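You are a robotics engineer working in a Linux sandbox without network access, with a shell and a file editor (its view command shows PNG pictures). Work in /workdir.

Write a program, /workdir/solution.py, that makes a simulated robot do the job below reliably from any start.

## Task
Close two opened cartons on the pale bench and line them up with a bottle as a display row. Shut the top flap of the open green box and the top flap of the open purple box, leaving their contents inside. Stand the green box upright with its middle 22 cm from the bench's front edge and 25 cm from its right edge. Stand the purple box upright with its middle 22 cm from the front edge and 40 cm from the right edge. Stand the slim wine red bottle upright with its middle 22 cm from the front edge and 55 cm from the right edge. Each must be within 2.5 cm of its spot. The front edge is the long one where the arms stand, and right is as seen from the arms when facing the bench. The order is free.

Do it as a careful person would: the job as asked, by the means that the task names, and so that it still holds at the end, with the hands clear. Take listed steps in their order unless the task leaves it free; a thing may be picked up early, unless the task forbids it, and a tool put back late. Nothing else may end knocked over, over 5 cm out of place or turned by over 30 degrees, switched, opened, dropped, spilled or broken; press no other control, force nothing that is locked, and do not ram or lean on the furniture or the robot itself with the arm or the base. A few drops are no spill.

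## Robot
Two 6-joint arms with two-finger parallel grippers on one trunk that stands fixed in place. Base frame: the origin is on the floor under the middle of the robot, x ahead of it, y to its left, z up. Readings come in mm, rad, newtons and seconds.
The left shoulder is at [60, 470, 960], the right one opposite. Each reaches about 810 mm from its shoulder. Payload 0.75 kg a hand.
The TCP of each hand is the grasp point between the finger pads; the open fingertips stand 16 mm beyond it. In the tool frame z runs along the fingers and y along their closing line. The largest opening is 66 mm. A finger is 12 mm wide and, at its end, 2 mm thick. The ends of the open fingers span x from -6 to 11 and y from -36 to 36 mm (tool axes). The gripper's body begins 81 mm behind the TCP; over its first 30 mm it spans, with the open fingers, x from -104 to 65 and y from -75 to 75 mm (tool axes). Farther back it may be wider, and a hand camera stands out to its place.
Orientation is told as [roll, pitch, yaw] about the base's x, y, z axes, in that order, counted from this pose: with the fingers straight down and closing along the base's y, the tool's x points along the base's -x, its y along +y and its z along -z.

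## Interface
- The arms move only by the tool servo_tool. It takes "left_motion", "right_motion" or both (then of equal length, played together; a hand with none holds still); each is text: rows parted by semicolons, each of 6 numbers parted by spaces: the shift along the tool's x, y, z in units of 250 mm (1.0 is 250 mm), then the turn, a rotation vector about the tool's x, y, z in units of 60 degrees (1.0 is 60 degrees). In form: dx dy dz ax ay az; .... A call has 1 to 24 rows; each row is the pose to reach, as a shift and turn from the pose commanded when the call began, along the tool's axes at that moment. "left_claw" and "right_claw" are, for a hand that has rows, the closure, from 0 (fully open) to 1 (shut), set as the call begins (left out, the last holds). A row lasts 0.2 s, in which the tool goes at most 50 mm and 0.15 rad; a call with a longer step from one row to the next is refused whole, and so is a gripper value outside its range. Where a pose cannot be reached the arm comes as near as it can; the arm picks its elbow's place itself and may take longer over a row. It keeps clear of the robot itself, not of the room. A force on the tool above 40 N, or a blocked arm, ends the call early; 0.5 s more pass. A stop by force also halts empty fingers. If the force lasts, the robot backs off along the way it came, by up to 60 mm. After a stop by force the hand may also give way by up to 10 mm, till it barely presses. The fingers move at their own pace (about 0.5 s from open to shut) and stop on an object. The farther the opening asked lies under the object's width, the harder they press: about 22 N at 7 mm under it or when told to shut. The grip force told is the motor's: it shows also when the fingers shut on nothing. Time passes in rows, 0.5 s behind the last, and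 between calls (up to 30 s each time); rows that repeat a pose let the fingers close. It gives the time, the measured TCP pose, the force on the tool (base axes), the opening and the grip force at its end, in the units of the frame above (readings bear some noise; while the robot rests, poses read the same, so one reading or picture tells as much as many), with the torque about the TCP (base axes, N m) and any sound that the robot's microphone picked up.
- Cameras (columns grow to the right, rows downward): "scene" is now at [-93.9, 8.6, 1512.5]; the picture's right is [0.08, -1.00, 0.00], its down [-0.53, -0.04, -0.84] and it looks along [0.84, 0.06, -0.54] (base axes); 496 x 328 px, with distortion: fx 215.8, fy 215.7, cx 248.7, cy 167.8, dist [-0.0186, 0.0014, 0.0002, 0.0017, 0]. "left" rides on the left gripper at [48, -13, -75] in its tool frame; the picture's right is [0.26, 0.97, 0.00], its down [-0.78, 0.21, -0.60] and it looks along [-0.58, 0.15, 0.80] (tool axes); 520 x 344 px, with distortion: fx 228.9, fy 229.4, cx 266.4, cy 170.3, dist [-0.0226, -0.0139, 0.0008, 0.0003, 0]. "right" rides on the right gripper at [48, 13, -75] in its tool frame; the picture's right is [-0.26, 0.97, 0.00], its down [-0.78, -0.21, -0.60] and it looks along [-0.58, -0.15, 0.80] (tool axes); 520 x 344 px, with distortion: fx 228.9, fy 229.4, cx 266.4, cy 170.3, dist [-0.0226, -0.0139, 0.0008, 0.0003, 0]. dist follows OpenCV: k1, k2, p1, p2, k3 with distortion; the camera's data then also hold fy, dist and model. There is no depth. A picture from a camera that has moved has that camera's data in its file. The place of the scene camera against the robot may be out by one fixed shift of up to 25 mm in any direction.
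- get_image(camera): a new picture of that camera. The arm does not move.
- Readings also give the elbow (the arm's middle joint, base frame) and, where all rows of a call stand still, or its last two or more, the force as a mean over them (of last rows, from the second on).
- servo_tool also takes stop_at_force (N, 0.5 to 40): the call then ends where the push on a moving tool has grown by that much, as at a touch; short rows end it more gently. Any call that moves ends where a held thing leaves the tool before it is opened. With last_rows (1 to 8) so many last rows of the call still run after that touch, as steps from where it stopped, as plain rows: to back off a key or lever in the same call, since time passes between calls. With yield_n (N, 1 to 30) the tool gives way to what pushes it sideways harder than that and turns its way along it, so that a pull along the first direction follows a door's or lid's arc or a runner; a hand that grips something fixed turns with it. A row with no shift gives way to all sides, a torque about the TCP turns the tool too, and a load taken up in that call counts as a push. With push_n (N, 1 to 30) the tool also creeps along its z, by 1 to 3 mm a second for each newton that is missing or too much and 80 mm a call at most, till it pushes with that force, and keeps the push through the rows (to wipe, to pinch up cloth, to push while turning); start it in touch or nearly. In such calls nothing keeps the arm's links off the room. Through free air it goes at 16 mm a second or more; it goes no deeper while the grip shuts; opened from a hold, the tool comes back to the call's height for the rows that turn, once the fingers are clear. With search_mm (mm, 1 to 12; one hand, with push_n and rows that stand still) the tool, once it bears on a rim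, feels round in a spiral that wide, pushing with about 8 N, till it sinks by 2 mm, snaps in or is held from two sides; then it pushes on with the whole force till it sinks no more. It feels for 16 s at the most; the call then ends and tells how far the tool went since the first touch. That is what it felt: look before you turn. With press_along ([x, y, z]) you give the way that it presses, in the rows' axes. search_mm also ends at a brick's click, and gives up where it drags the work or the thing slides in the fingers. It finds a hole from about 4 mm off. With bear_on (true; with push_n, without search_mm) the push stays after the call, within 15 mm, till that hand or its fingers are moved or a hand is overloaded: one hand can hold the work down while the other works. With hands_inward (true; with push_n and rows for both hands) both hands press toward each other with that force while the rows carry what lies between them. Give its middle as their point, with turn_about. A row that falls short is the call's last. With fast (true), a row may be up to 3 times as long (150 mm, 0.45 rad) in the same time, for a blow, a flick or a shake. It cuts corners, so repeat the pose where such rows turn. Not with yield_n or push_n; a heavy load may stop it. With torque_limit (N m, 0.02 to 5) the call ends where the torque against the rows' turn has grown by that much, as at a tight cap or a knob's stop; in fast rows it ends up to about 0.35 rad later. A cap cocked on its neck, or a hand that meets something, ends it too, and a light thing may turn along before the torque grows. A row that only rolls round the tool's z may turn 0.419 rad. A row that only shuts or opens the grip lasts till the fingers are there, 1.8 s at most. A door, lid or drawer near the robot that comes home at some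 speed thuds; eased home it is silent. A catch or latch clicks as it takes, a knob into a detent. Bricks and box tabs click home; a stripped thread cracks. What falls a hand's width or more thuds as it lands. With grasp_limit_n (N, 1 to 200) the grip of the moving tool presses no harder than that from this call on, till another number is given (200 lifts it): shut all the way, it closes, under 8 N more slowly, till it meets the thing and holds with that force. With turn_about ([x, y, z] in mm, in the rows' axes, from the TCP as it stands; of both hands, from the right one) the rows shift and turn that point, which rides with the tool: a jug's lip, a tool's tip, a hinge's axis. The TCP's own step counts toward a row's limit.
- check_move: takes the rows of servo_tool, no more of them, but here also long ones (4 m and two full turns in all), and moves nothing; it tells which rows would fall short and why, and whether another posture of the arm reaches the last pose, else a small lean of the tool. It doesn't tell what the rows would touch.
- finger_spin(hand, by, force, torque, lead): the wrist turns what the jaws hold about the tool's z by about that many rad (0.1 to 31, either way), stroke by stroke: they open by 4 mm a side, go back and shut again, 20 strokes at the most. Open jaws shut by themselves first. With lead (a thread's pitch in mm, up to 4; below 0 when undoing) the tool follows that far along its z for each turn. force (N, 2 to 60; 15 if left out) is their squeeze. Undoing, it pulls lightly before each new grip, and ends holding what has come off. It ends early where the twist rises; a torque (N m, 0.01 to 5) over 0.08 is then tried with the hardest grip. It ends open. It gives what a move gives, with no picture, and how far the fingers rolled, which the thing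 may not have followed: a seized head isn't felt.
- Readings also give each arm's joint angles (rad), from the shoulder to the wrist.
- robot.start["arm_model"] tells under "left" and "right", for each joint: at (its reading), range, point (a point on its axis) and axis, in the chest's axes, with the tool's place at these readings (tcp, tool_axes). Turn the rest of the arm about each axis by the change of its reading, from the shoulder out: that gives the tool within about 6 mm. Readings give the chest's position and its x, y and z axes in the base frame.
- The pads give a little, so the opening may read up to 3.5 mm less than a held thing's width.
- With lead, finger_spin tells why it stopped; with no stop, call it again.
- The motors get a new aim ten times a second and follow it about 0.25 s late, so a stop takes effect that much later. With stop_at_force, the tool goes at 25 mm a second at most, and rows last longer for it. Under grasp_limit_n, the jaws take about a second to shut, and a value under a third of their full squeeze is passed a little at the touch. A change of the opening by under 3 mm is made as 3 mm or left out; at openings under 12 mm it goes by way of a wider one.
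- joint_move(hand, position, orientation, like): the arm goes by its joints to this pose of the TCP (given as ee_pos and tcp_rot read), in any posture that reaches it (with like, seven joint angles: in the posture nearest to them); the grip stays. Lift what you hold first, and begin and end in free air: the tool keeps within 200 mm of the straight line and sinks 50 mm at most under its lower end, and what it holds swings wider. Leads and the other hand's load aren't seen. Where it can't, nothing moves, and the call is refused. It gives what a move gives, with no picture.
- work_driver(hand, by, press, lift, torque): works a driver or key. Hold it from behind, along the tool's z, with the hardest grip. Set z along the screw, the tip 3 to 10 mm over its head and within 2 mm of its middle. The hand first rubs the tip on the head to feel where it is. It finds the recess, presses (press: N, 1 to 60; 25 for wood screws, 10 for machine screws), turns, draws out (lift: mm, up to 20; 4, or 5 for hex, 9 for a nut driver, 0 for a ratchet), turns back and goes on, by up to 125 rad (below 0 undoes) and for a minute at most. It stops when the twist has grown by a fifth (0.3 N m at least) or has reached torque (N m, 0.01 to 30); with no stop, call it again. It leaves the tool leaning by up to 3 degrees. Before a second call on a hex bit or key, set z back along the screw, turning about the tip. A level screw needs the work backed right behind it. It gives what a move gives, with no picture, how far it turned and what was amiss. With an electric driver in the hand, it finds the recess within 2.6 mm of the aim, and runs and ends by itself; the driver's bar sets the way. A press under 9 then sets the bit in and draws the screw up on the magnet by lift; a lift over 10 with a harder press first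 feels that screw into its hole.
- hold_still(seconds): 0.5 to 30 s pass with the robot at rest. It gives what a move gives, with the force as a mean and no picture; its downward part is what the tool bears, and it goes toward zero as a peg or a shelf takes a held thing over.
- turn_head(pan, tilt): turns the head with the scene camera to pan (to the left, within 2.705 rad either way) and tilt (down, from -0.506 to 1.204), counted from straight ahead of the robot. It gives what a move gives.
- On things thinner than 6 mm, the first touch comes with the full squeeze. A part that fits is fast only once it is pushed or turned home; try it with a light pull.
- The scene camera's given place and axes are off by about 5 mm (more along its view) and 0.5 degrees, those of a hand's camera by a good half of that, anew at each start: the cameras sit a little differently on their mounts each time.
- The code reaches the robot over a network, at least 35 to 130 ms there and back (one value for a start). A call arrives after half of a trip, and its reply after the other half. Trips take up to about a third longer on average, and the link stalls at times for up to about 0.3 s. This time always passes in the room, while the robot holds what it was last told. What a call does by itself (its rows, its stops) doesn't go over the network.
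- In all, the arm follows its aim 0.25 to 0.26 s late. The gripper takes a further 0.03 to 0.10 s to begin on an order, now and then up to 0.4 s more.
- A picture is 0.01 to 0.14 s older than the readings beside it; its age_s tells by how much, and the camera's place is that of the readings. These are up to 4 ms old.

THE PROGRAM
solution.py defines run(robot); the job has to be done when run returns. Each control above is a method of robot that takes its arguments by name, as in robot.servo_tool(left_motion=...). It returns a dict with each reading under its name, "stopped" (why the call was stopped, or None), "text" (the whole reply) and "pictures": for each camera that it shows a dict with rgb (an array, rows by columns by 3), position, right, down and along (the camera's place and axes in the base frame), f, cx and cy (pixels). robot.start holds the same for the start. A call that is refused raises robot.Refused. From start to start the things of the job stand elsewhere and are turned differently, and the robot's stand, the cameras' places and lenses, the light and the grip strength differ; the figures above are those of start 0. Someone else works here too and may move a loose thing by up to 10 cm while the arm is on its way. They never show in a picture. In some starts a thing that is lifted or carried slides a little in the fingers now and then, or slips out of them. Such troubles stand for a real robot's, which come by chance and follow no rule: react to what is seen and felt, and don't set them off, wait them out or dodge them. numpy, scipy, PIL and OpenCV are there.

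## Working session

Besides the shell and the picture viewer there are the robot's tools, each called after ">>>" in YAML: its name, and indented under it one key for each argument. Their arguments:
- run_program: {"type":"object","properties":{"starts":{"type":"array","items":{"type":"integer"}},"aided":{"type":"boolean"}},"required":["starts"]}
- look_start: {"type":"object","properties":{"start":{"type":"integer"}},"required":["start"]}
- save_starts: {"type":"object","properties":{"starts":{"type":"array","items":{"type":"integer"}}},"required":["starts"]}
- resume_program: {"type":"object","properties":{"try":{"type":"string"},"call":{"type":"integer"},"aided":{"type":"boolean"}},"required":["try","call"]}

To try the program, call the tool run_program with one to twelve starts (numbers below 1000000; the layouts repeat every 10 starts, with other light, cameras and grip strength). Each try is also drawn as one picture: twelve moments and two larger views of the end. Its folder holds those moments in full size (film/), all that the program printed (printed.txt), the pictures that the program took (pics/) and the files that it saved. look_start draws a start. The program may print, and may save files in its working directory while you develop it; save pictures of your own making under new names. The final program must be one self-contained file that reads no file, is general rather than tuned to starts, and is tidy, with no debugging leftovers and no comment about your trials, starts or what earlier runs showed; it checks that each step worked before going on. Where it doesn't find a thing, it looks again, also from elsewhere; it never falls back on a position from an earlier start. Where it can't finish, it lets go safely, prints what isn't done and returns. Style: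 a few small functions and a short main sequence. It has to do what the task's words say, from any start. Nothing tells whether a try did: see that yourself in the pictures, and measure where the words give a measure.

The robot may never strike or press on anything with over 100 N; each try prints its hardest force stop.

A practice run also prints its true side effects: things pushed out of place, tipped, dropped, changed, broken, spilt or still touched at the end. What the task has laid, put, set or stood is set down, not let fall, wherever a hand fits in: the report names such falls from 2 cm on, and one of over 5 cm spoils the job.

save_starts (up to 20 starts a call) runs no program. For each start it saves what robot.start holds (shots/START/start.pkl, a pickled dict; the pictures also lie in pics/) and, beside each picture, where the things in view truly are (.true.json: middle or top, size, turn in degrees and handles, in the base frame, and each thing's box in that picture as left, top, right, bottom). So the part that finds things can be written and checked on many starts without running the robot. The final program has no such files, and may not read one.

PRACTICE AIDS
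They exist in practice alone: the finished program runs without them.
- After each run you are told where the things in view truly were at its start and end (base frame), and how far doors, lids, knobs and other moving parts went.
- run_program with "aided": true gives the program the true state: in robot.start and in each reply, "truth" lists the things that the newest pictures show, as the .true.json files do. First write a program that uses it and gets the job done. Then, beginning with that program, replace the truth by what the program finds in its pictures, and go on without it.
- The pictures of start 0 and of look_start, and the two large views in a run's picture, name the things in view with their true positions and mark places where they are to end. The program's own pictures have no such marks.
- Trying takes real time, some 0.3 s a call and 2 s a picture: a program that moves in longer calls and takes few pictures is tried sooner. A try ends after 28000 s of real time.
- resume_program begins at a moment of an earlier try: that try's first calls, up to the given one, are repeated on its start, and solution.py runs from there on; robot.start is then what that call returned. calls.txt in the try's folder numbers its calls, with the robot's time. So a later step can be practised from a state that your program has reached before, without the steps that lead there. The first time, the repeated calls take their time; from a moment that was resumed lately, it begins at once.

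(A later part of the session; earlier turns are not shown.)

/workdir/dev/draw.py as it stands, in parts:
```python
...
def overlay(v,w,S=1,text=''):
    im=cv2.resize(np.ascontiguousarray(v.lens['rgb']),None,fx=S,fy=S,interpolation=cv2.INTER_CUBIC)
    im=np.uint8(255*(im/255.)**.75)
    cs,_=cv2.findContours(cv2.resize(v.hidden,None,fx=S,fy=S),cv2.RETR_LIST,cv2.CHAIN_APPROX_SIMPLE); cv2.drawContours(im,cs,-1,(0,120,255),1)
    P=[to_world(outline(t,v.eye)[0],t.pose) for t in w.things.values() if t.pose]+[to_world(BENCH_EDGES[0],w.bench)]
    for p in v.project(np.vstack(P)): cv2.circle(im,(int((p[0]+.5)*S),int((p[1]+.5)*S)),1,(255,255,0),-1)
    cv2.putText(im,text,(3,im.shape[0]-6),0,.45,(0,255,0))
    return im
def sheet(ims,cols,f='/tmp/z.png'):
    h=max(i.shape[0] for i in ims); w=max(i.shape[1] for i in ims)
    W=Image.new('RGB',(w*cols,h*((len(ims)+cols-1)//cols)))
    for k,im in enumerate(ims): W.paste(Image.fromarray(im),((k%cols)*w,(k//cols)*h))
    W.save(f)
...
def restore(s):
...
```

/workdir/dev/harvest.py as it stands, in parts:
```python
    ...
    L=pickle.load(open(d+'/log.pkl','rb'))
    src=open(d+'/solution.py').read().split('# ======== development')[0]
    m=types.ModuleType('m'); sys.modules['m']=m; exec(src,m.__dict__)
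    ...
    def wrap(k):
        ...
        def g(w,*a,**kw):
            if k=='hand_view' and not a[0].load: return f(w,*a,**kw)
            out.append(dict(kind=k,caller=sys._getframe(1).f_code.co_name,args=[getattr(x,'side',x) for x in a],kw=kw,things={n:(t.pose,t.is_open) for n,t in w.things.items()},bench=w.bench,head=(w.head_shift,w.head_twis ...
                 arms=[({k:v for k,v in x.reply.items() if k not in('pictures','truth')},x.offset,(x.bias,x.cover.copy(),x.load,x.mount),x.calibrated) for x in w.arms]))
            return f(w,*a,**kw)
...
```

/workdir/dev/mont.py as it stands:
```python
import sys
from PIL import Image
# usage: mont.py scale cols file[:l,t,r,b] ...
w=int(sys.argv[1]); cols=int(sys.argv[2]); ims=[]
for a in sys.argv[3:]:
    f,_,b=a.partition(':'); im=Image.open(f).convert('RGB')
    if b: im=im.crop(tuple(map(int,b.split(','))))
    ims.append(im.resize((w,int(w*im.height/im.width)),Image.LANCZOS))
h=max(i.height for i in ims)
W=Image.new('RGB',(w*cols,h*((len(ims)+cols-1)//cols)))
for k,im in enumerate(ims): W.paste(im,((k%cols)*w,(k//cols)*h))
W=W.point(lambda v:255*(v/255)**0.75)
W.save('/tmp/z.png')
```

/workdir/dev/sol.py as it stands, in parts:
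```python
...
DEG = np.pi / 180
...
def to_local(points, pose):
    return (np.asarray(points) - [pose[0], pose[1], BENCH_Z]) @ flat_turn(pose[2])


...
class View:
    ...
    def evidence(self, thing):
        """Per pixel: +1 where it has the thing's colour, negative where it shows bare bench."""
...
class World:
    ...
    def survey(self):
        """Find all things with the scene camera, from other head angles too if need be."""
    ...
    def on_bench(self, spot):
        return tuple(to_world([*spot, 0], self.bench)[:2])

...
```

>>> run_program:
  starts: [1100,2211,3322,4433,5544,6655,7766,8877,9988,10099]

```text
start 1100: the program ran to its end; ended at 356 s after 221 calls; force stops 0; side effects: none; picture: runs/014_start1100/film.png
truly, at the start (base frame, mm): locked wine red rinse bottle middle [424.0, 243.0, 987.0], turned 157.0 degrees; bench front strip top [470.0, 350.0, 860.0], turned -90.0 degrees; sage green hair oil box flap middle [531.0, 104.0, 1034.0], turned to 120.0 degrees (shut 0.0, open 160.0); plum shampoo box flap middle [511.0, -39.0, 1099.0], turned to 120.0 degrees (shut 0.0, open 160.0); plum shampoo box middle [511.0, -80.0, 966.0], turned 0.0 degrees; sage green hair oil box middle [531.0, 70.0, 936.0], turned 0.0 degrees
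truly, at the end (base frame, mm): locked wine red rinse bottle middle [557.0, 146.0, 987.0], turned 157.0 degrees; bench front strip top [470.0, 350.0, 860.0], turned -90.0 degrees; sage green hair oil box flap middle [559.0, -150.0, 1012.0], turned to -0.0 degrees (shut 0.0, open 160.0); plum shampoo box flap middle [557.0, -2.0, 1073.0], turned to -0.0 degrees (shut 0.0, open 160.0); plum shampoo box middle [557.0, 1.0, 966.0], turned 0.0 degrees; sage green hair oil box middle [559.0, -148.0, 936.0], turned -2.0 degrees
truly, parts that move: sage green hair oil box flap turns from 0 (shut) to 160 (open) degrees: 120 at the start, -0 to 120.2 on the way, -0 at the end; plum shampoo box flap turns from 0 (shut) to 160 (open) degrees: 120 at the start, -0 to 120 on the way, -0 at the end; check scale tare button slides from 0 (shut) to 2 (open) mm: -0 at the start, -0 to -0 on the way, -0 at the end; hair mask flip lid turns from 0 (shut) to 150 (open) degrees: -0 at the start, -0 to -0 on the way, -0 at the end; copper brown shampoo bottle pump slides from 0 (shut) to 8 (open) mm: -0 at the start, -0 to -0 on the way, -0 at the end
The green box has slid in the fingers; gripping it anew.
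The green box has slid in the fingers; gripping it anew.
Both boxes are shut and the row stands.

start 2211: the program ran to its end; ended at 289 s after 183 calls; force stops 0; side effects: none; picture: runs/014_start2211/film.png
truly, at the start (base frame, mm): locked wine red rinse bottle middle [456.0, 185.0, 987.0], turned -165.0 degrees; bench front strip top [420.0, 300.0, 860.0], turned -90.0 degrees; sage green hair oil box flap middle [357.0, 54.0, 1034.0], turned to 120.0 degrees (shut 0.0, open 160.0); plum shampoo box flap middle [337.0, -89.0, 1099.0], turned to 120.0 degrees (shut 0.0, open 160.0); plum shampoo box middle [337.0, -130.0, 966.0], turned 0.0 degrees; sage green hair oil box middle [357.0, 20.0, 936.0], turned 0.0 degrees; repair shampoo flask middle [337.0, -130.0, 964.0], turned 0.0 degrees
truly, at the end (base frame, mm): locked wine red rinse bottle middle [509.0, 103.0, 987.0], turned 172.0 degrees; bench front strip top [420.0, 300.0, 860.0], turned -90.0 degrees; sage green hair oil box flap middle [510.0, -204.0, 1012.0], turned to -0.0 degrees (shut 0.0, open 160.0); plum shampoo box flap middle [508.0, -52.0, 1073.0], turned to -0.0 degrees (shut 0.0, open 160.0); plum shampoo box middle [508.0, -50.0, 966.0], turned 0.0 degrees; sage green hair oil box middle [510.0, -202.0, 936.0], turned 0.0 degrees
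truly, parts that move: sage green hair oil box flap turns from 0 (shut) to 160 (open) degrees: 120 at the start, -0 to 120 on the way, -0 at the end; plum shampoo box flap turns from 0 (shut) to 160 (open) degrees: 120 at the start, -0 to 120 on the way, -0 at the end; check scale tare button slides from 0 (shut) to 2 (open) mm: -0 at the start, -0 to -0 on the way, -0 at the end; hair mask flip lid turns from 0 (shut) to 150 (open) degrees: -0 at the start, -0 to -0 on the way, -0 at the end; copper brown shampoo bottle pump slides from 0 (shut) to 8 (open) mm: -0 at the start, -0 to -0 on the way, -0 at the end; conditioner flip lid turns from 0 (shut) to 150 (open) degrees: -0 at the start, -0 to -0 on the way, -0 at the end; conditioner flip lid turns from 0 (shut) to 150 (open) degrees: -0 at the start, -0 to -0 on the way, -0 at the end; conditioner flip lid turns from 0 (shut) to 150 (open) degrees: -0 at the start, -0 to -0 on the way, -0 at the end
Both boxes are shut and the row stands.

start 3322: the program ran to its end; ended at 313 s after 195 calls; force stops 0; side effects: none; picture: runs/014_start3322/film.png
truly, at the start (base frame, mm): locked wine red rinse bottle middle [479.0, 222.0, 987.0], turned -104.0 degrees; bench front strip top [470.0, 350.0, 860.0], turned -90.0 degrees; sage green hair oil box flap middle [409.0, 104.0, 1034.0], turned to 120.0 degrees (shut 0.0, open 160.0); plum shampoo box flap middle [389.0, -39.0, 1099.0], turned to 120.0 degrees (shut 0.0, open 160.0); plum shampoo box middle [389.0, -80.0, 966.0], turned 0.0 degrees; sage green hair oil box middle [409.0, 70.0, 936.0], turned 0.0 degrees
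truly, at the end (base frame, mm): locked wine red rinse bottle middle [556.0, 147.0, 987.0], turned -126.0 degrees; bench front strip top [470.0, 350.0, 860.0], turned -90.0 degrees; sage green hair oil box flap middle [564.0, -152.0, 1012.0], turned to -0.0 degrees (shut 0.0, open 160.0); plum shampoo box flap middle [561.0, 1.0, 1073.0], turned to -0.0 degrees (shut 0.0, open 160.0); plum shampoo box middle [561.0, 3.0, 966.0], turned 1.0 degrees; sage green hair oil box middle [564.0, -150.0, 936.0], turned 0.0 degrees
truly, parts that move: sage green hair oil box flap turns from 0 (shut) to 160 (open) degrees: 120 at the start, -0 to 120 on the way, -0 at the end; plum shampoo box flap turns from 0 (shut) to 160 (open) degrees: 120 at the start, -0 to 120 on the way, -0 at the end; hair mask flip lid turns from 0 (shut) to 150 (open) degrees: -0 at the start, -0 to -0 on the way, -0 at the end; check scale tare button slides from 0 (shut) to 2 (open) mm: -0 at the start, -0 to -0 on the way, -0 at the end; copper brown shampoo bottle pump slides from 0 (shut) to 8 (open) mm: -0 at the start, -0 to -0 on the way, -0 at the end; conditioner flip lid turns from 0 (shut) to 150 (open) degrees: -0 at the start, -0 to -0 on the way, -0 at the end; conditioner flip lid turns from 0 (shut) to 150 (open) degrees: -0 at the start, -0 to -0 on the way, -0 at the end; conditioner flip lid turns from 0 (shut) to 150 (open) degrees: -0 at the start, -0 to -0 on the way, -0 at the end
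The green box has slid in the fingers; gripping it anew.
Both boxes are shut and the row stands.

start 4433: the program ran to its end; ended at 349 s after 212 calls; force stops 1, the hardest at 40 N; side effects: none; picture: runs/014_start4433/film.png
truly, at the start (base frame, mm): locked wine red rinse bottle middle [533.0, 186.0, 987.0], turned 96.0 degrees; bench front strip top [470.0, 300.0, 860.0], turned -90.0 degrees; sage green hair oil box flap middle [423.0, 54.0, 1034.0], turned to 120.0 degrees (shut 0.0, open 160.0); plum shampoo box flap middle [403.0, -89.0, 1099.0], turned to 120.0 degrees (shut 0.0, open 160.0); plum shampoo box middle [403.0, -130.0, 966.0], turned 0.0 degrees; sage green hair oil box middle [423.0, 20.0, 936.0], turned 0.0 degrees; repair shampoo flask middle [403.0, -130.0, 964.0], turned 0.0 degrees
truly, at the end (base frame, mm): locked wine red rinse bottle middle [566.0, 92.0, 987.0], turned 75.0 degrees; bench front strip top [470.0, 300.0, 860.0], turned -90.0 degrees; sage green hair oil box flap middle [558.0, -204.0, 1012.0], turned to -0.0 degrees (shut 0.0, open 160.0); plum shampoo box flap middle [559.0, -48.0, 1073.0], turned to -0.0 degrees (shut 0.0, open 160.0); plum shampoo box middle [559.0, -46.0, 966.0], turned 0.0 degrees; sage green hair oil box middle [558.0, -202.0, 936.0], turned 0.0 degrees
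truly, parts that move: sage green hair oil box flap turns from 0 (shut) to 160 (open) degrees: 120 at the start, -0 to 120 on the way, -0 at the end; plum shampoo box flap turns from 0 (shut) to 160 (open) degrees: 120 at the start, -0 to 120 on the way, -0 at the end; check scale tare button slides from 0 (shut) to 2 (open) mm: -0 at the start, -0 to -0 on the way, -0 at the end; hair mask flip lid turns from 0 (shut) to 150 (open) degrees: -0 at the start, -0 to -0 on the way, -0 at the end; copper brown shampoo bottle pump slides from 0 (shut) to 8 (open) mm: -0 at the start, -0 to -0 on the way, -0 at the end; conditioner flip lid turns from 0 (shut) to 150 (open) degrees: -0 at the start, -0 to -0 on the way, -0 at the end; conditioner flip lid turns from 0 (shut) to 150 (open) degrees: -0 at the start, -0 to -0 on the way, -0 at the end; conditioner flip lid turns from 0 (shut) to 150 (open) degrees: -0 at the start, -0 to -0 on the way, -0 at the end
Trying again: right arm: stopped in row 3 (right hand): the force on the tool passed its limit at 40 N (the readings are from after the stop); the commanded pose is now the measured one
Both boxes are shut and the row stands.

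start 5544: the program ran to its end; ended at 295 s after 178 calls; force stops 0; side effects: none; picture: runs/014_start5544/film.png
truly, at the start (base frame, mm): locked wine red rinse bottle middle [415.0, 174.0, 987.0], turned -110.0 degrees; bench front strip top [470.0, 300.0, 860.0], turned -90.0 degrees; sage green hair oil box flap middle [517.0, 54.0, 1034.0], turned to 120.0 degrees (shut 0.0, open 160.0); plum shampoo box flap middle [497.0, -89.0, 1099.0], turned to 120.0 degrees (shut 0.0, open 160.0); plum shampoo box middle [497.0, -130.0, 966.0], turned 0.0 degrees; sage green hair oil box middle [517.0, 20.0, 936.0], turned 0.0 degrees
truly, at the end (base frame, mm): locked wine red rinse bottle middle [556.0, 94.0, 987.0], turned -111.0 degrees; bench front strip top [470.0, 300.0, 860.0], turned -90.0 degrees; sage green hair oil box flap middle [560.0, -202.0, 1012.0], turned to -0.0 degrees (shut 0.0, open 160.0); plum shampoo box flap middle [558.0, -53.0, 1073.0], turned to -0.0 degrees (shut 0.0, open 160.0); plum shampoo box middle [558.0, -51.0, 966.0], turned 0.0 degrees; sage green hair oil box middle [560.0, -200.0, 936.0], turned -1.0 degrees
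truly, parts that move: sage green hair oil box flap turns from 0 (shut) to 160 (open) degrees: 120 at the start, -0 to 120.2 on the way, -0 at the end; plum shampoo box flap turns from 0 (shut) to 160 (open) degrees: 120 at the start, -0 to 120 on the way, -0 at the end; check scale tare button slides from 0 (shut) to 2 (open) mm: -0 at the start, -0 to -0 on the way, -0 at the end; hair mask flip lid turns from 0 (shut) to 150 (open) degrees: -0 at the start, -0 to -0 on the way, -0 at the end; conditioner flip lid turns from 0 (shut) to 150 (open) degrees: -0 at the start, -0 to -0 on the way, -0 at the end; copper brown shampoo bottle pump slides from 0 (shut) to 8 (open) mm: -0 at the start, -0 to -0 on the way, -0 at the end
Both boxes are shut and the row stands.

start 6655: the program ran to its end; ended at 294 s after 182 calls; force stops 0; side effects: none; picture: runs/014_start6655/film.png
truly, at the start (base frame, mm): locked wine red rinse bottle middle [423.0, 196.0, 987.0], turned 120.0 degrees; bench front strip top [420.0, 300.0, 860.0], turned -90.0 degrees; sage green hair oil box flap middle [457.0, 54.0, 1034.0], turned to 120.0 degrees (shut 0.0, open 160.0); plum shampoo box flap middle [437.0, -89.0, 1099.0], turned to 120.0 degrees (shut 0.0, open 160.0); plum shampoo box middle [437.0, -130.0, 966.0], turned 0.0 degrees; sage green hair oil box middle [457.0, 20.0, 936.0], turned 0.0 degrees; repair shampoo flask middle [437.0, -130.0, 964.0], turned 0.0 degrees
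truly, at the end (base frame, mm): locked wine red rinse bottle middle [519.0, 103.0, 987.0], turned 120.0 degrees; bench front strip top [420.0, 300.0, 860.0], turned -90.0 degrees; sage green hair oil box flap middle [511.0, -200.0, 1012.0], turned to -0.0 degrees (shut 0.0, open 160.0); plum shampoo box flap middle [509.0, -49.0, 1073.0], turned to -0.0 degrees (shut 0.0, open 160.0); plum shampoo box middle [509.0, -47.0, 966.0], turned 0.0 degrees; sage green hair oil box middle [511.0, -198.0, 936.0], turned -1.0 degrees
truly, parts that move: sage green hair oil box flap turns from 0 (shut) to 160 (open) degrees: 120 at the start, -0 to 120.1 on the way, -0 at the end; plum shampoo box flap turns from 0 (shut) to 160 (open) degrees: 120 at the start, -0 to 120 on the way, -0 at the end; check scale tare button slides from 0 (shut) to 2 (open) mm: -0 at the start, -0 to -0 on the way, -0 at the end; hair mask flip lid turns from 0 (shut) to 150 (open) degrees: -0 at the start, -0 to -0 on the way, -0 at the end; conditioner flip lid turns from 0 (shut) to 150 (open) degrees: -0 at the start, -0 to -0 on the way, -0 at the end; copper brown shampoo bottle pump slides from 0 (shut) to 8 (open) mm: -0 at the start, -0 to -0 on the way, -0 at the end
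Both boxes are shut and the row stands.

start 7766: the program ran to its end; ended at 323 s after 198 calls; force stops 0; side effects: none; picture: runs/014_start7766/film.png
truly, at the start (base frame, mm): locked wine red rinse bottle middle [376.0, 180.0, 987.0], turned 141.0 degrees; bench front strip top [370.0, 300.0, 860.0], turned -90.0 degrees; sage green hair oil box flap middle [389.0, 54.0, 1034.0], turned to 120.0 degrees (shut 0.0, open 160.0); plum shampoo box flap middle [369.0, -89.0, 1099.0], turned to 120.0 degrees (shut 0.0, open 160.0); plum shampoo box middle [369.0, -130.0, 966.0], turned 0.0 degrees; sage green hair oil box middle [389.0, 20.0, 936.0], turned 0.0 degrees; repair shampoo flask middle [369.0, -130.0, 964.0], turned 0.0 degrees; return slip card middle [575.0, 580.0, 860.0], turned -86.0 degrees
truly, at the end (base frame, mm): locked wine red rinse bottle middle [465.0, 93.0, 987.0], turned 108.0 degrees; bench front strip top [370.0, 300.0, 860.0], turned -90.0 degrees; sage green hair oil box flap middle [462.0, -197.0, 1012.0], turned to -0.0 degrees (shut 0.0, open 160.0); plum shampoo box flap middle [461.0, -50.0, 1073.0], turned to -0.0 degrees (shut 0.0, open 160.0); plum shampoo box middle [461.0, -48.0, 966.0], turned 0.0 degrees; sage green hair oil box middle [462.0, -195.0, 936.0], turned 0.0 degrees
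truly, parts that move: sage green hair oil box flap turns from 0 (shut) to 160 (open) degrees: 120 at the start, -0 to 120 on the way, -0 at the end; plum shampoo box flap turns from 0 (shut) to 160 (open) degrees: 120 at the start, -0 to 120 on the way, -0 at the end; check scale tare button slides from 0 (shut) to 2 (open) mm: -0 at the start, -0 to -0 on the way, -0 at the end; hair mask flip lid turns from 0 (shut) to 150 (open) degrees: -0 at the start, -0 to -0 on the way, -0 at the end; copper brown shampoo bottle pump slides from 0 (shut) to 8 (open) mm: -0 at the start, -0 to -0 on the way, -0 at the end; conditioner flip lid turns from 0 (shut) to 150 (open) degrees: -0 at the start, -0 to -0 on the way, -0 at the end; conditioner flip lid turns from 0 (shut) to 150 (open) degrees: -0 at the start, -0 to -0 on the way, -0 at the end; conditioner flip lid turns from 0 (shut) to 150 (open) degrees: -0 at the start, -0 to -0 on the way, -0 at the end
The purple box has slid in the fingers; gripping it anew.
The green box has slid in the fingers; gripping it anew.
Both boxes are shut and the row stands.

start 8877: the program ran to its end; ended at 302 s after 184 calls; force stops 0; side effects: none; picture: runs/014_start8877/film.png
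truly, at the start (base frame, mm): locked wine red rinse bottle middle [479.0, 189.0, 987.0], turned -77.0 degrees; bench front strip top [470.0, 300.0, 860.0], turned -90.0 degrees; sage green hair oil box flap middle [402.0, 54.0, 1034.0], turned to 120.0 degrees (shut 0.0, open 160.0); plum shampoo box flap middle [382.0, -89.0, 1099.0], turned to 120.0 degrees (shut 0.0, open 160.0); plum shampoo box middle [382.0, -130.0, 966.0], turned 0.0 degrees; sage green hair oil box middle [402.0, 20.0, 936.0], turned 0.0 degrees; repair shampoo flask middle [382.0, -130.0, 964.0], turned 0.0 degrees
truly, at the end (base frame, mm): locked wine red rinse bottle middle [555.0, 94.0, 987.0], turned -99.0 degrees; bench front strip top [470.0, 300.0, 860.0], turned -90.0 degrees; sage green hair oil box flap middle [560.0, -203.0, 1012.0], turned to -0.0 degrees (shut 0.0, open 160.0); plum shampoo box flap middle [562.0, -50.0, 1073.0], turned to -0.0 degrees (shut 0.0, open 160.0); plum shampoo box middle [562.0, -48.0, 966.0], turned 0.0 degrees; sage green hair oil box middle [560.0, -201.0, 936.0], turned 0.0 degrees
truly, parts that move: sage green hair oil box flap turns from 0 (shut) to 160 (open) degrees: 120 at the start, -0 to 120 on the way, -0 at the end; plum shampoo box flap turns from 0 (shut) to 160 (open) degrees: 120 at the start, -0 to 120 on the way, -0 at the end; hair mask flip lid turns from 0 (shut) to 150 (open) degrees: -0 at the start, -0 to -0 on the way, -0 at the end; check scale tare button slides from 0 (shut) to 2 (open) mm: -0 at the start, -0 to -0 on the way, -0 at the end; conditioner flip lid turns from 0 (shut) to 150 (open) degrees: -0 at the start, -0 to -0 on the way, -0 at the end; conditioner flip lid turns from 0 (shut) to 150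 (open) degrees: -0 at the start, -0 to -0 on the way, -0 at the end; conditioner flip lid turns from 0 (shut) to 150 (open) degrees: -0 at the start, -0 to -0 on the way, -0 at the end; conditioner flip lid turns from 0 (shut) to 150 (open) degrees: -0 at the start, -0 to -0 on the way, -0 at the end
Both boxes are shut and the row stands.

start 9988: the program ran to its end; ended at 290 s after 178 calls; force stops 0; side effects: none; picture: runs/014_start9988/film.png
truly, at the start (base frame, mm): locked wine red rinse bottle middle [510.0, 242.0, 987.0], turned -106.0 degrees; bench front strip top [420.0, 350.0, 860.0], turned -90.0 degrees; sage green hair oil box flap middle [461.0, 104.0, 1034.0], turned to 120.0 degrees (shut 0.0, open 160.0); plum shampoo box flap middle [441.0, -39.0, 1099.0], turned to 120.0 degrees (shut 0.0, open 160.0); plum shampoo box middle [441.0, -80.0, 966.0], turned 0.0 degrees; sage green hair oil box middle [461.0, 70.0, 936.0], turned 0.0 degrees; check scale tare button middle [604.0, 355.0, 879.0], slid to -0.0 (shut 0.0, open 2.0)
truly, at the end (base frame, mm): locked wine red rinse bottle middle [505.0, 147.0, 987.0], turned -106.0 degrees; bench front strip top [420.0, 350.0, 860.0], turned -90.0 degrees; sage green hair oil box flap middle [512.0, -150.0, 1012.0], turned to -0.0 degrees (shut 0.0, open 160.0); plum shampoo box flap middle [511.0, -1.0, 1073.0], turned to -0.0 degrees (shut 0.0, open 160.0); plum shampoo box middle [511.0, 1.0, 966.0], turned 0.0 degrees; sage green hair oil box middle [512.0, -148.0, 936.0], turned -1.0 degrees; check scale tare button middle [604.0, 355.0, 879.0], slid to -0.0 (shut 0.0, open 2.0)
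truly, parts that move: sage green hair oil box flap turns from 0 (shut) to 160 (open) degrees: 120 at the start, -0 to 120 on the way, -0 at the end; plum shampoo box flap turns from 0 (shut) to 160 (open) degrees: 120 at the start, -0 to 120 on the way, -0 at the end; check scale tare button slides from 0 (shut) to 2 (open) mm: -0 at the start, -0 to -0 on the way, -0 at the end; hair mask flip lid turns from 0 (shut) to 150 (open) degrees: -0 at the start, -0 to -0 on the way, -0 at the end; conditioner flip lid turns from 0 (shut) to 150 (open) degrees: -0 at the start, -0 to -0 on the way, -0 at the end; slate blue tester bottle pump slides from 0 (shut) to 8 (open) mm: -0 at the start, -0 to -0 on the way, -0 at the end; copper brown shampoo bottle pump slides from 0 (shut) to 8 (open) mm: -0 at the start, -0 to -0 on the way, -0 at the end
Both boxes are shut and the row stands.

start 10099: the program ran to its end; ended at 314 s after 194 calls; force stops 0; side effects: none; picture: runs/014_start10099/film.png
truly, at the start (base frame, mm): locked wine red rinse bottle middle [437.0, 179.0, 987.0], turned 4.0 degrees; bench front strip top [470.0, 300.0, 860.0], turned -90.0 degrees; sage green hair oil box flap middle [513.0, 54.0, 1034.0], turned to 120.0 degrees (shut 0.0, open 160.0); plum shampoo box flap middle [493.0, -89.0, 1099.0], turned to 120.0 degrees (shut 0.0, open 160.0); plum shampoo box middle [493.0, -130.0, 966.0], turned 0.0 degrees; sage green hair oil box middle [513.0, 20.0, 936.0], turned 0.0 degrees; repair shampoo flask middle [493.0, -130.0, 964.0], turned 0.0 degrees
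truly, at the end (base frame, mm): locked wine red rinse bottle middle [561.0, 88.0, 987.0], turned 4.0 degrees; bench front strip top [470.0, 300.0, 860.0], turned -90.0 degrees; sage green hair oil box flap middle [565.0, -203.0, 1012.0], turned to -0.0 degrees (shut 0.0, open 160.0); plum shampoo box flap middle [559.0, -54.0, 1073.0], turned to -0.0 degrees (shut 0.0, open 160.0); plum shampoo box middle [559.0, -52.0, 966.0], turned 0.0 degrees; sage green hair oil box middle [565.0, -201.0, 936.0], turned 1.0 degrees
truly, parts that move: sage green hair oil box flap turns from 0 (shut) to 160 (open) degrees: 120 at the start, -0 to 120.3 on the way, -0 at the end; plum shampoo box flap turns from 0 (shut) to 160 (open) degrees: 120 at the start, -0 to 120 on the way, -0 at the end; check scale tare button slides from 0 (shut) to 2 (open) mm: -0 at the start, -0 to -0 on the way, -0 at the end; hair mask flip lid turns from 0 (shut) to 150 (open) degrees: -0 at the start, -0 to -0 on the way, -0 at the end; conditioner flip lid turns from 0 (shut) to 150 (open) degrees: -0 at the start, -0 to -0 on the way, -0 at the end; copper brown shampoo bottle pump slides from 0 (shut) to 8 (open) mm: -0 at the start, -0 to -0 on the way, -0 at the end
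The green box has slid in the fingers; gripping it anew.
The green box has slid in the fingers; gripping it anew.
Both boxes are shut and the row stands.
```

```bash
cd /workdir/runs/014_start4433 && ls . && head -3 calls.txt | cut -c1-260; grep -n -i "stop" calls.txt | cut -c1-300; ls pics | grep png | xargs
```

```text
calls.txt
film
film.png
pics
printed.txt
solution.py
1 5.7 s servo_tool
2 9.3 s servo_tool
3 14.8 s servo_tool
000_left.png 000_right.png 000_scene.png 008_scene.png 011_scene.png 012_left.png 016_scene.png 028_left.png 032_scene.png 035_scene.png 036_right.png 040_scene.png 051_right.png 055_scene.png 058_scene.png 059_left.png 062_left.png 068_left.png 070_scene.png 072_left.png 074_left.png 076_left.png 079_left.png 091_scene.png 093_scene.png 094_right.png 096_right.png 102_right.png 104_scene.png 106_right.png 108_right.png 110_right.png 112_right.png 115_right.png 117_right.png 128_scene.png 130_scene.png 131_right.png 133_right.png 139_right.png 141_scene.png 143_right.png 145_right.png 147_right.png 149_right.png 151_right.png 153_right.png 165_scene.png 167_scene.png 168_right.png 170_right.png 176_right.png 178_scene.png 180_right.png 182_right.png 184_right.png 186_right.png 188_right.png 190_right.png 192_right.png 195_right.png 197_right.png 199_right.png 201_right.png 203_right.png 214_scene.png 216_scene.png 217_right.png 219_right.png 224_right.png 227_scene.png 229_right.png 241_scene.png
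```

View /workdir/runs/014_start4433/film.png

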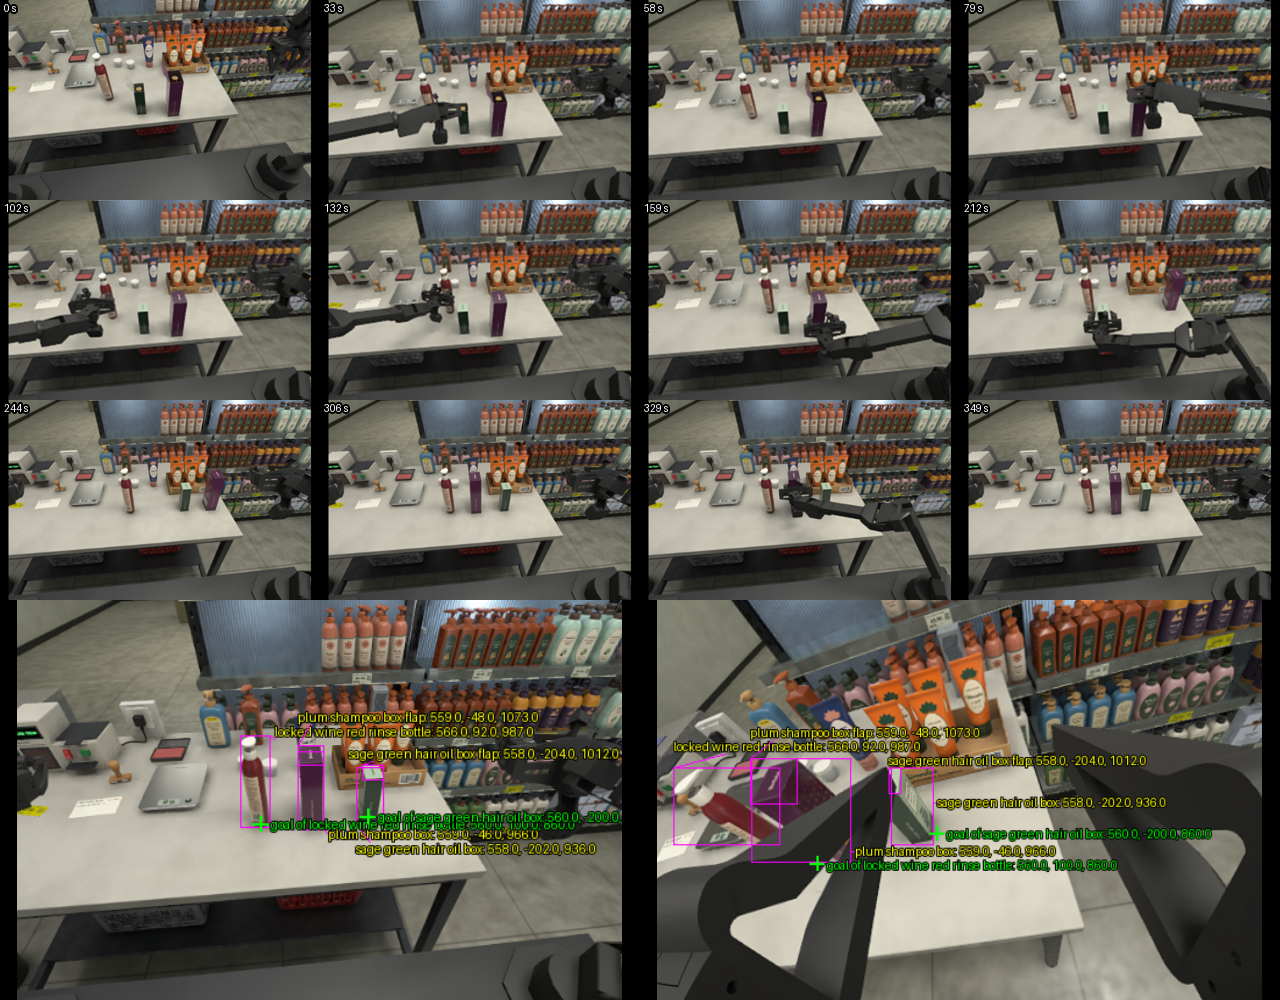

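```bash
cd /workdir/dev && cp sol.py sol_014.py && cat sol.py hook.py > ../solution.py && cd .. && python3 dev/mont.py 520 3 runs/014_start4433/pics/201_right.png runs/014_start4433/pics/203_right.png runs/014_start4433/pics/214_scene.png:150,70,350,200
```

```text
(no output)
```

View /tmp/z.png

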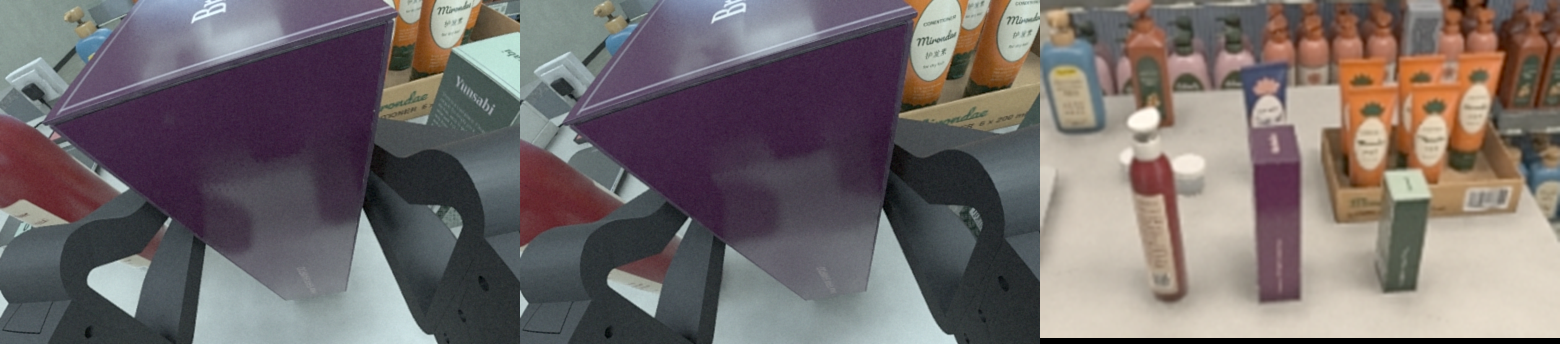

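>>> run_program:
  starts: [4433]
  aided: true

```text
start 4433: the program ran to its end; ended at 211 s after 122 calls; force stops 0; side effects: none; picture: runs/015_start4433/film.png
truly, at the start (base frame, mm): locked wine red rinse bottle middle [533.0, 186.0, 987.0], turned 96.0 degrees; bench front strip top [470.0, 300.0, 860.0], turned -90.0 degrees; sage green hair oil box flap middle [423.0, 54.0, 1034.0], turned to 120.0 degrees (shut 0.0, open 160.0); plum shampoo box flap middle [403.0, -89.0, 1099.0], turned to 120.0 degrees (shut 0.0, open 160.0); plum shampoo box middle [403.0, -130.0, 966.0], turned 0.0 degrees; sage green hair oil box middle [423.0, 20.0, 936.0], turned 0.0 degrees; repair shampoo flask middle [403.0, -130.0, 964.0], turned 0.0 degrees
truly, at the end (base frame, mm): locked wine red rinse bottle middle [564.0, 91.0, 987.0], turned 74.0 degrees; bench front strip top [470.0, 300.0, 860.0], turned -90.0 degrees; sage green hair oil box flap middle [423.0, 18.0, 1012.0], turned to -0.0 degrees (shut 0.0, open 160.0); plum shampoo box flap middle [560.0, -351.0, 1073.0], turned to -0.0 degrees (shut 0.0, open 160.0); plum shampoo box middle [560.0, -349.0, 966.0], turned 0.0 degrees; sage green hair oil box middle [423.0, 20.0, 936.0], turned 0.0 degrees
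truly, parts that move: sage green hair oil box flap turns from 0 (shut) to 160 (open) degrees: 120 at the start, -0 to 120 on the way, -0 at the end; plum shampoo box flap turns from 0 (shut) to 160 (open) degrees: 120 at the start, -0 to 120 on the way, -0 at the end; check scale tare button slides from 0 (shut) to 2 (open) mm: -0 at the start, -0 to -0 on the way, -0 at the end; hair mask flip lid turns from 0 (shut) to 150 (open) degrees: -0 at the start, -0 to -0 on the way, -0 at the end; copper brown shampoo bottle pump slides from 0 (shut) to 8 (open) mm: -0 at the start, -0 to -0 on the way, -0 at the end; conditioner flip lid turns from 0 (shut) to 150 (open) degrees: -0 at the start, -0 to -0 on the way, -0 at the end
```

```bash
cd /workdir/dev && cp sol.py ../solution.py && python3 summ.py ../runs/015*; grep -E "SURVEY|STEP|SIGHT|Stopped|spot" ../runs/015_start4433/printed.txt | cut -c1-200
```

```text
../runs/015_start4433 lgs rps lbc rpc X X maxerr [ 3.  5. 20.  1.  2.] F 23 miss [ 3.  3.  8. 14.] {'g': 0.87, 'p': 0.9, 'b': 0.76} z 18.0 NOT DONE
      [88] slide p [  4.   0. -22.] tilt 0 z 0
      [89] The purple box has slid in the fingers; gripping it anew.
      [97] slide p [ -6.   4. -22.] tilt 2 z 0
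      [98] The purple box has slid in the fingers; gripping it anew.
      [122] Stopped: no safe way to go on
      [122] the green box is not at its spot; the purple box is not at its spot
SURVEY bench [ 342.  -461.2    0.4] dz 2.4 | g [ 83.7 473.9] y-0 open e[0.7 3.9] | p [ 64.8 323. ] y0 open e[1.8 3. ] | b [189.8 640.6] y0 e[1.7 5.1]
STEP ('left', 'green box', None, 1) cpu 0.2
MISS [ 5.   1.5 -5.4] [-0.8  1.7  1.6] SIGHT left green box off [ 5.4 -3.1  0.1] bias [ 0.1 -0.  -0.  -2.   0.5 -0.6] yaw -0.0 cpu 2.1 [[0.7]] [0.87, 0.68, 0.78, 0.85]
MISS [1.4 1.5 0.4] [0.  1.1 0.2] SIGHT left green box off [ 7.  -2.3  1.4] bias [ 0.2 -0.1 -0.1 -2.7  0.3 -0.3] yaw -0.9 cpu 2.1 [[0.71]] [0.87, 0.68, 0.87, 0.82]
SURVEY bench [ 342.  -461.2    0.4] dz 2.4 | g [ 84.8 473.6] y-1 e[1.8 3.6] | p [ 65. 323.] y0 open e[2. 3.] | b [189.9 640.6] y0 e[1.9 5.1]
STEP ('right', 'purple box', None, 1) cpu 0.2
MISS [ -5.3 -12.6   1. ] [-5.2  0.5  0.7] SIGHT right purple box off [  2.2 -12.3   2.2] bias [ 0.  -0.1  0.   0.7  0.5 -5.2] yaw 0.6 cpu 2.2 [[0.71]] [0.9, 0.86, 0.8, 0.72]
MISS [ 0.1 -0.6 -2.6] [-0.1 -0.   0. ] SIGHT right purple box off [  2.4 -12.9   0.6] bias [ 0.   0.   0.1  0.7  0.5 -5.1] yaw 0.9 cpu 2.9 [[0.76]] [0.96, 0.89, 0.81, 0.77]
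SURVEY bench [ 342.  -461.2    0.4] dz 2.4 | g [ 84.8 473.8] y-1 e[1.8 3.8] | p [ 64.7 323. ] y0 e[1.7 3. ] | b [189.9 640.6] y0 e[1.9 5.1]
STEP ('left', 'bottle', array([558.1,  90.4]), 1) cpu 0.2
MISS [-0.9  2.5 -0.5] [ 0.1  0.1 -0.3] SIGHT left bottle off [ 5.4 -0.1  1.2] bias [ 0.4 -0.1 -0.  -2.6  0.  -0.2] yaw 0.0 cpu 2.1 [[0.78]] [0.8, 0.39, 0.98, 0.0]
MISS [ 0.4 -0.6 -0. ] [ 0.2 -0.  -0. ] SIGHT left bottle off [ 5.8 -0.7  1.2] bias [ 0.4 -0.1 -0.  -2.6  0.1 -0.1] yaw 0.0 cpu 2.4 [[0.79]] [0.76, 0.0, 0.0, 0.0]
SURVEY bench [ 342.  -461.2    0.4] dz 2.4 | g [ 84.8 473.9] y-0 e[1.8 3.9] | p [ 64.6 322.9] y0 e[1.6 2.9] | b [221.9 547.4] y-22 e[2.7 5.1]
STEP ('right', 'purple box', array([ 561.2, -359.6]), 1) cpu 0.1
MISS [ 0.1  0.8 -0. ] [ 0.2 -0.   0. ] SIGHT right purple box off [  2.5 -12.3   0.5] bias [ 0.  -0.   0.1  0.7  0.4 -5. ] yaw 0.3 cpu 2.8 [[0.76]] [0.96, 0.91, 0.91, 0.82]
MISS [0.6 0.3 0. ] [ 0.1 -0.  -0. ] SIGHT right purple box off [  3.2 -12.    0.3] bias [ 0.  -0.   0.1  0.7  0.4 -5. ] yaw -0.1 cpu 1.8 [[0.8]] [0.97, 0.88, 0.81, 0.69]
SURVEY bench [ 342.  -461.2    0.4] dz 2.4 | g [ 84.8 473.9] y-0 e[1.8 3.9] | p [253.7  83.5] y23 e[ 33.7 -17.5] | b [222.  547.5] y-22 e[2.8 5.1]
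STEP None cpu 2.8
STEP None cpu 2.6
Stopped: no safe way to go on
the green box is not at its spot; the purple box is not at its spot
```

```bash
cd /workdir/dev && export OMP_NUM_THREADS=1 && python3 harvest.py ../runs/015_start4433 && cat > t30.py <<'EOF'
import sys
from draw import *
np.set_printoptions(precision=1,suppress=True,linewidth=200)
s=[s for s in pickle.load(open('../runs/015_start4433/states.pkl','rb')) if s['kind']=='survey'][-1]
w=restore(s); print(w.things['purple box'].pose)
A=sol.align
def al(v,parts,*a):
    r=A(v,parts,*a)
    if parts[0][1][1]<-250: print(to_local([*parts[0][1][:2],0],w.bench)[:2],round(parts[0][1][2]/DEG),'->',to_local([*r[0][0][:2],0],w.bench)[:2],round(r[0][0][2]/DEG),round(r[1][0],2))
    return r
sol.align=al
w.survey(); v=w.V[-1]
a=overlay(v,w,6)[560:1150,1600:2200]
w.things['purple box']=replace(w.things['purple box'],pose=(*w.on_bench((222,104)),0.0))
b=overlay(v,w,6)[560:1150,1600:2200]
e=cv2.resize(np.uint8(np.clip(v.evidence(w.things['purple box'])*180+75,0,255)),None,fx=6,fy=6,interpolation=0)[560:1150,1600:2200]
sheet([a,b,np.dstack([e]*3)],3)
EOF
python3 t30.py
```

```text
../runs/015_start4433 35
(np.float64(561.9111839122088), np.float64(-359.4645303657469), np.float64(0.013673648748949423))
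[242.   84.5] 1 -> [258.9  82.7] 9 0.52
[242.   84.5] -14 -> [239.   77.4] -26 0.55
[242.   84.5] 16 -> [246.8  86.1] 22 0.55
[242.   84.5] -29 -> [226.1  84.7] -27 0.54
[242.   84.5] 31 -> [240.2  88.8] 31 0.55
[226.   84.6] 1 -> [235.5  79.2] 8 0.42
[226.   84.6] -14 -> [224.9  85.4] -26 0.56
[226.   84.6] 16 -> [224.9  93.7] 26 0.54
[226.   84.6] -29 -> [222.6  87. ] -26 0.54
[226.   84.6] 31 -> [226.6  84.3] 43 0.54
[254.   84.4] 1 -> [260.8  81.8] 9 0.52
[254.   84.4] -14 -> [252.4  70.1] -25 0.55
[254.   84.4] 16 -> [253.7  83.5] 23 0.58
[254.   84.4] -29 -> [246.   80.8] -42 0.35
[254.   84.4] 31 -> [252.1  83.8] 34 0.6
```

View /tmp/z.png

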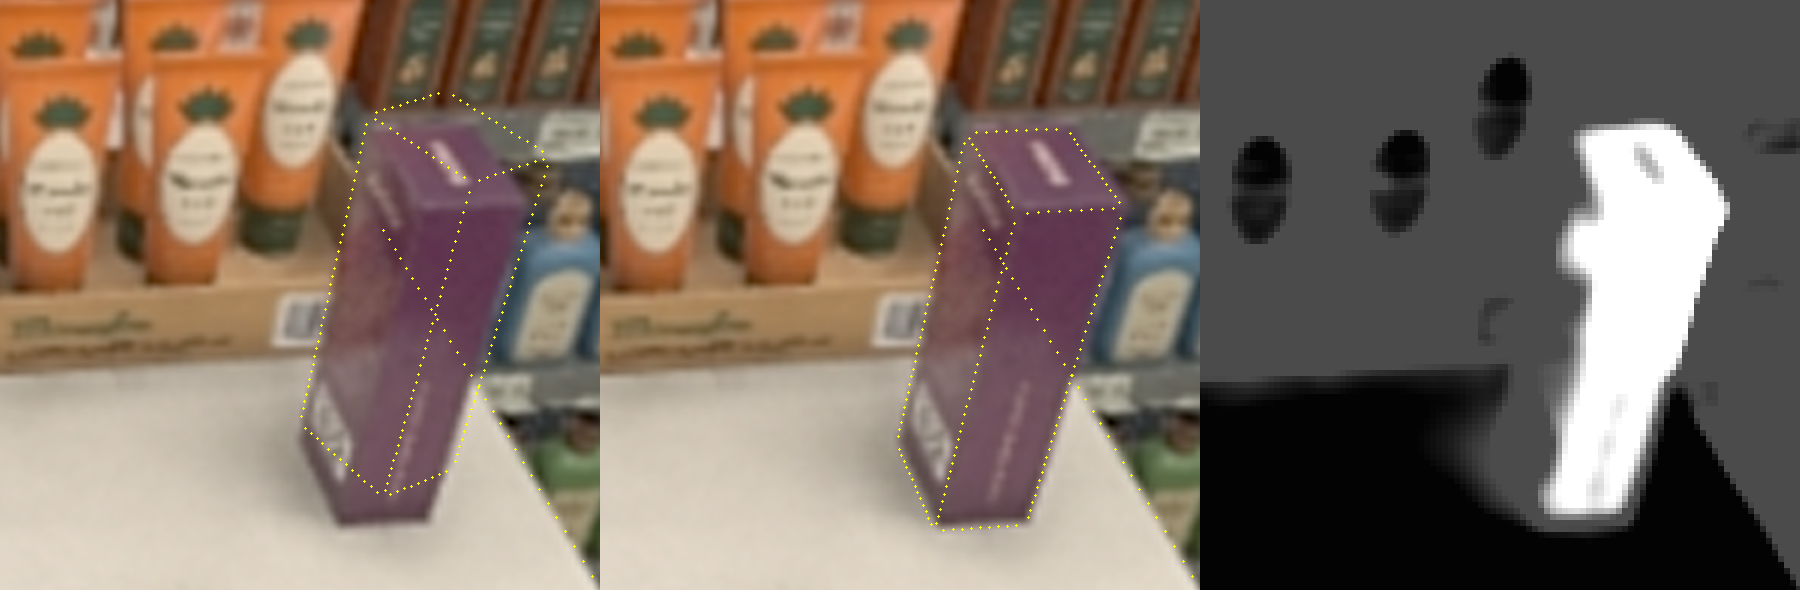

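```bash
cd /workdir/dev && export OMP_NUM_THREADS=1 && sed -i "s/not a\[0\].load:/not (getattr(a[0],'load',0) or getattr(a[0],'loaded',0)):/; s/x.load,/getattr(x,'load',0) or getattr(x,'loaded',0),/" harvest.py && sed -i "s/.split('# ======== development')\[0\]/.split('# ======== development')[0]/" harvest.py && (python3 harvest.py ../runs/012_start3[0-7] > /tmp/h1.txt 2>&1 & python3 harvest.py ../runs/012_start3[89] ../runs/013* > /tmp/h2.txt 2>&1; wait); cat /tmp/h1.txt /tmp/h2.txt | xargs
```

```text
../runs/012_start30 69 ../runs/012_start31 62 ../runs/012_start32 62 ../runs/012_start33 61 ../runs/012_start34 59 ../runs/012_start35 62 ../runs/012_start36 61 ../runs/012_start37 61 ../runs/012_start38 60 ../runs/012_start39 62 ../runs/013_start40 94 ../runs/013_start41 76 ../runs/013_start43 91 ../runs/013_start45 88 ../runs/013_start46 75 ../runs/013_start48 87
```

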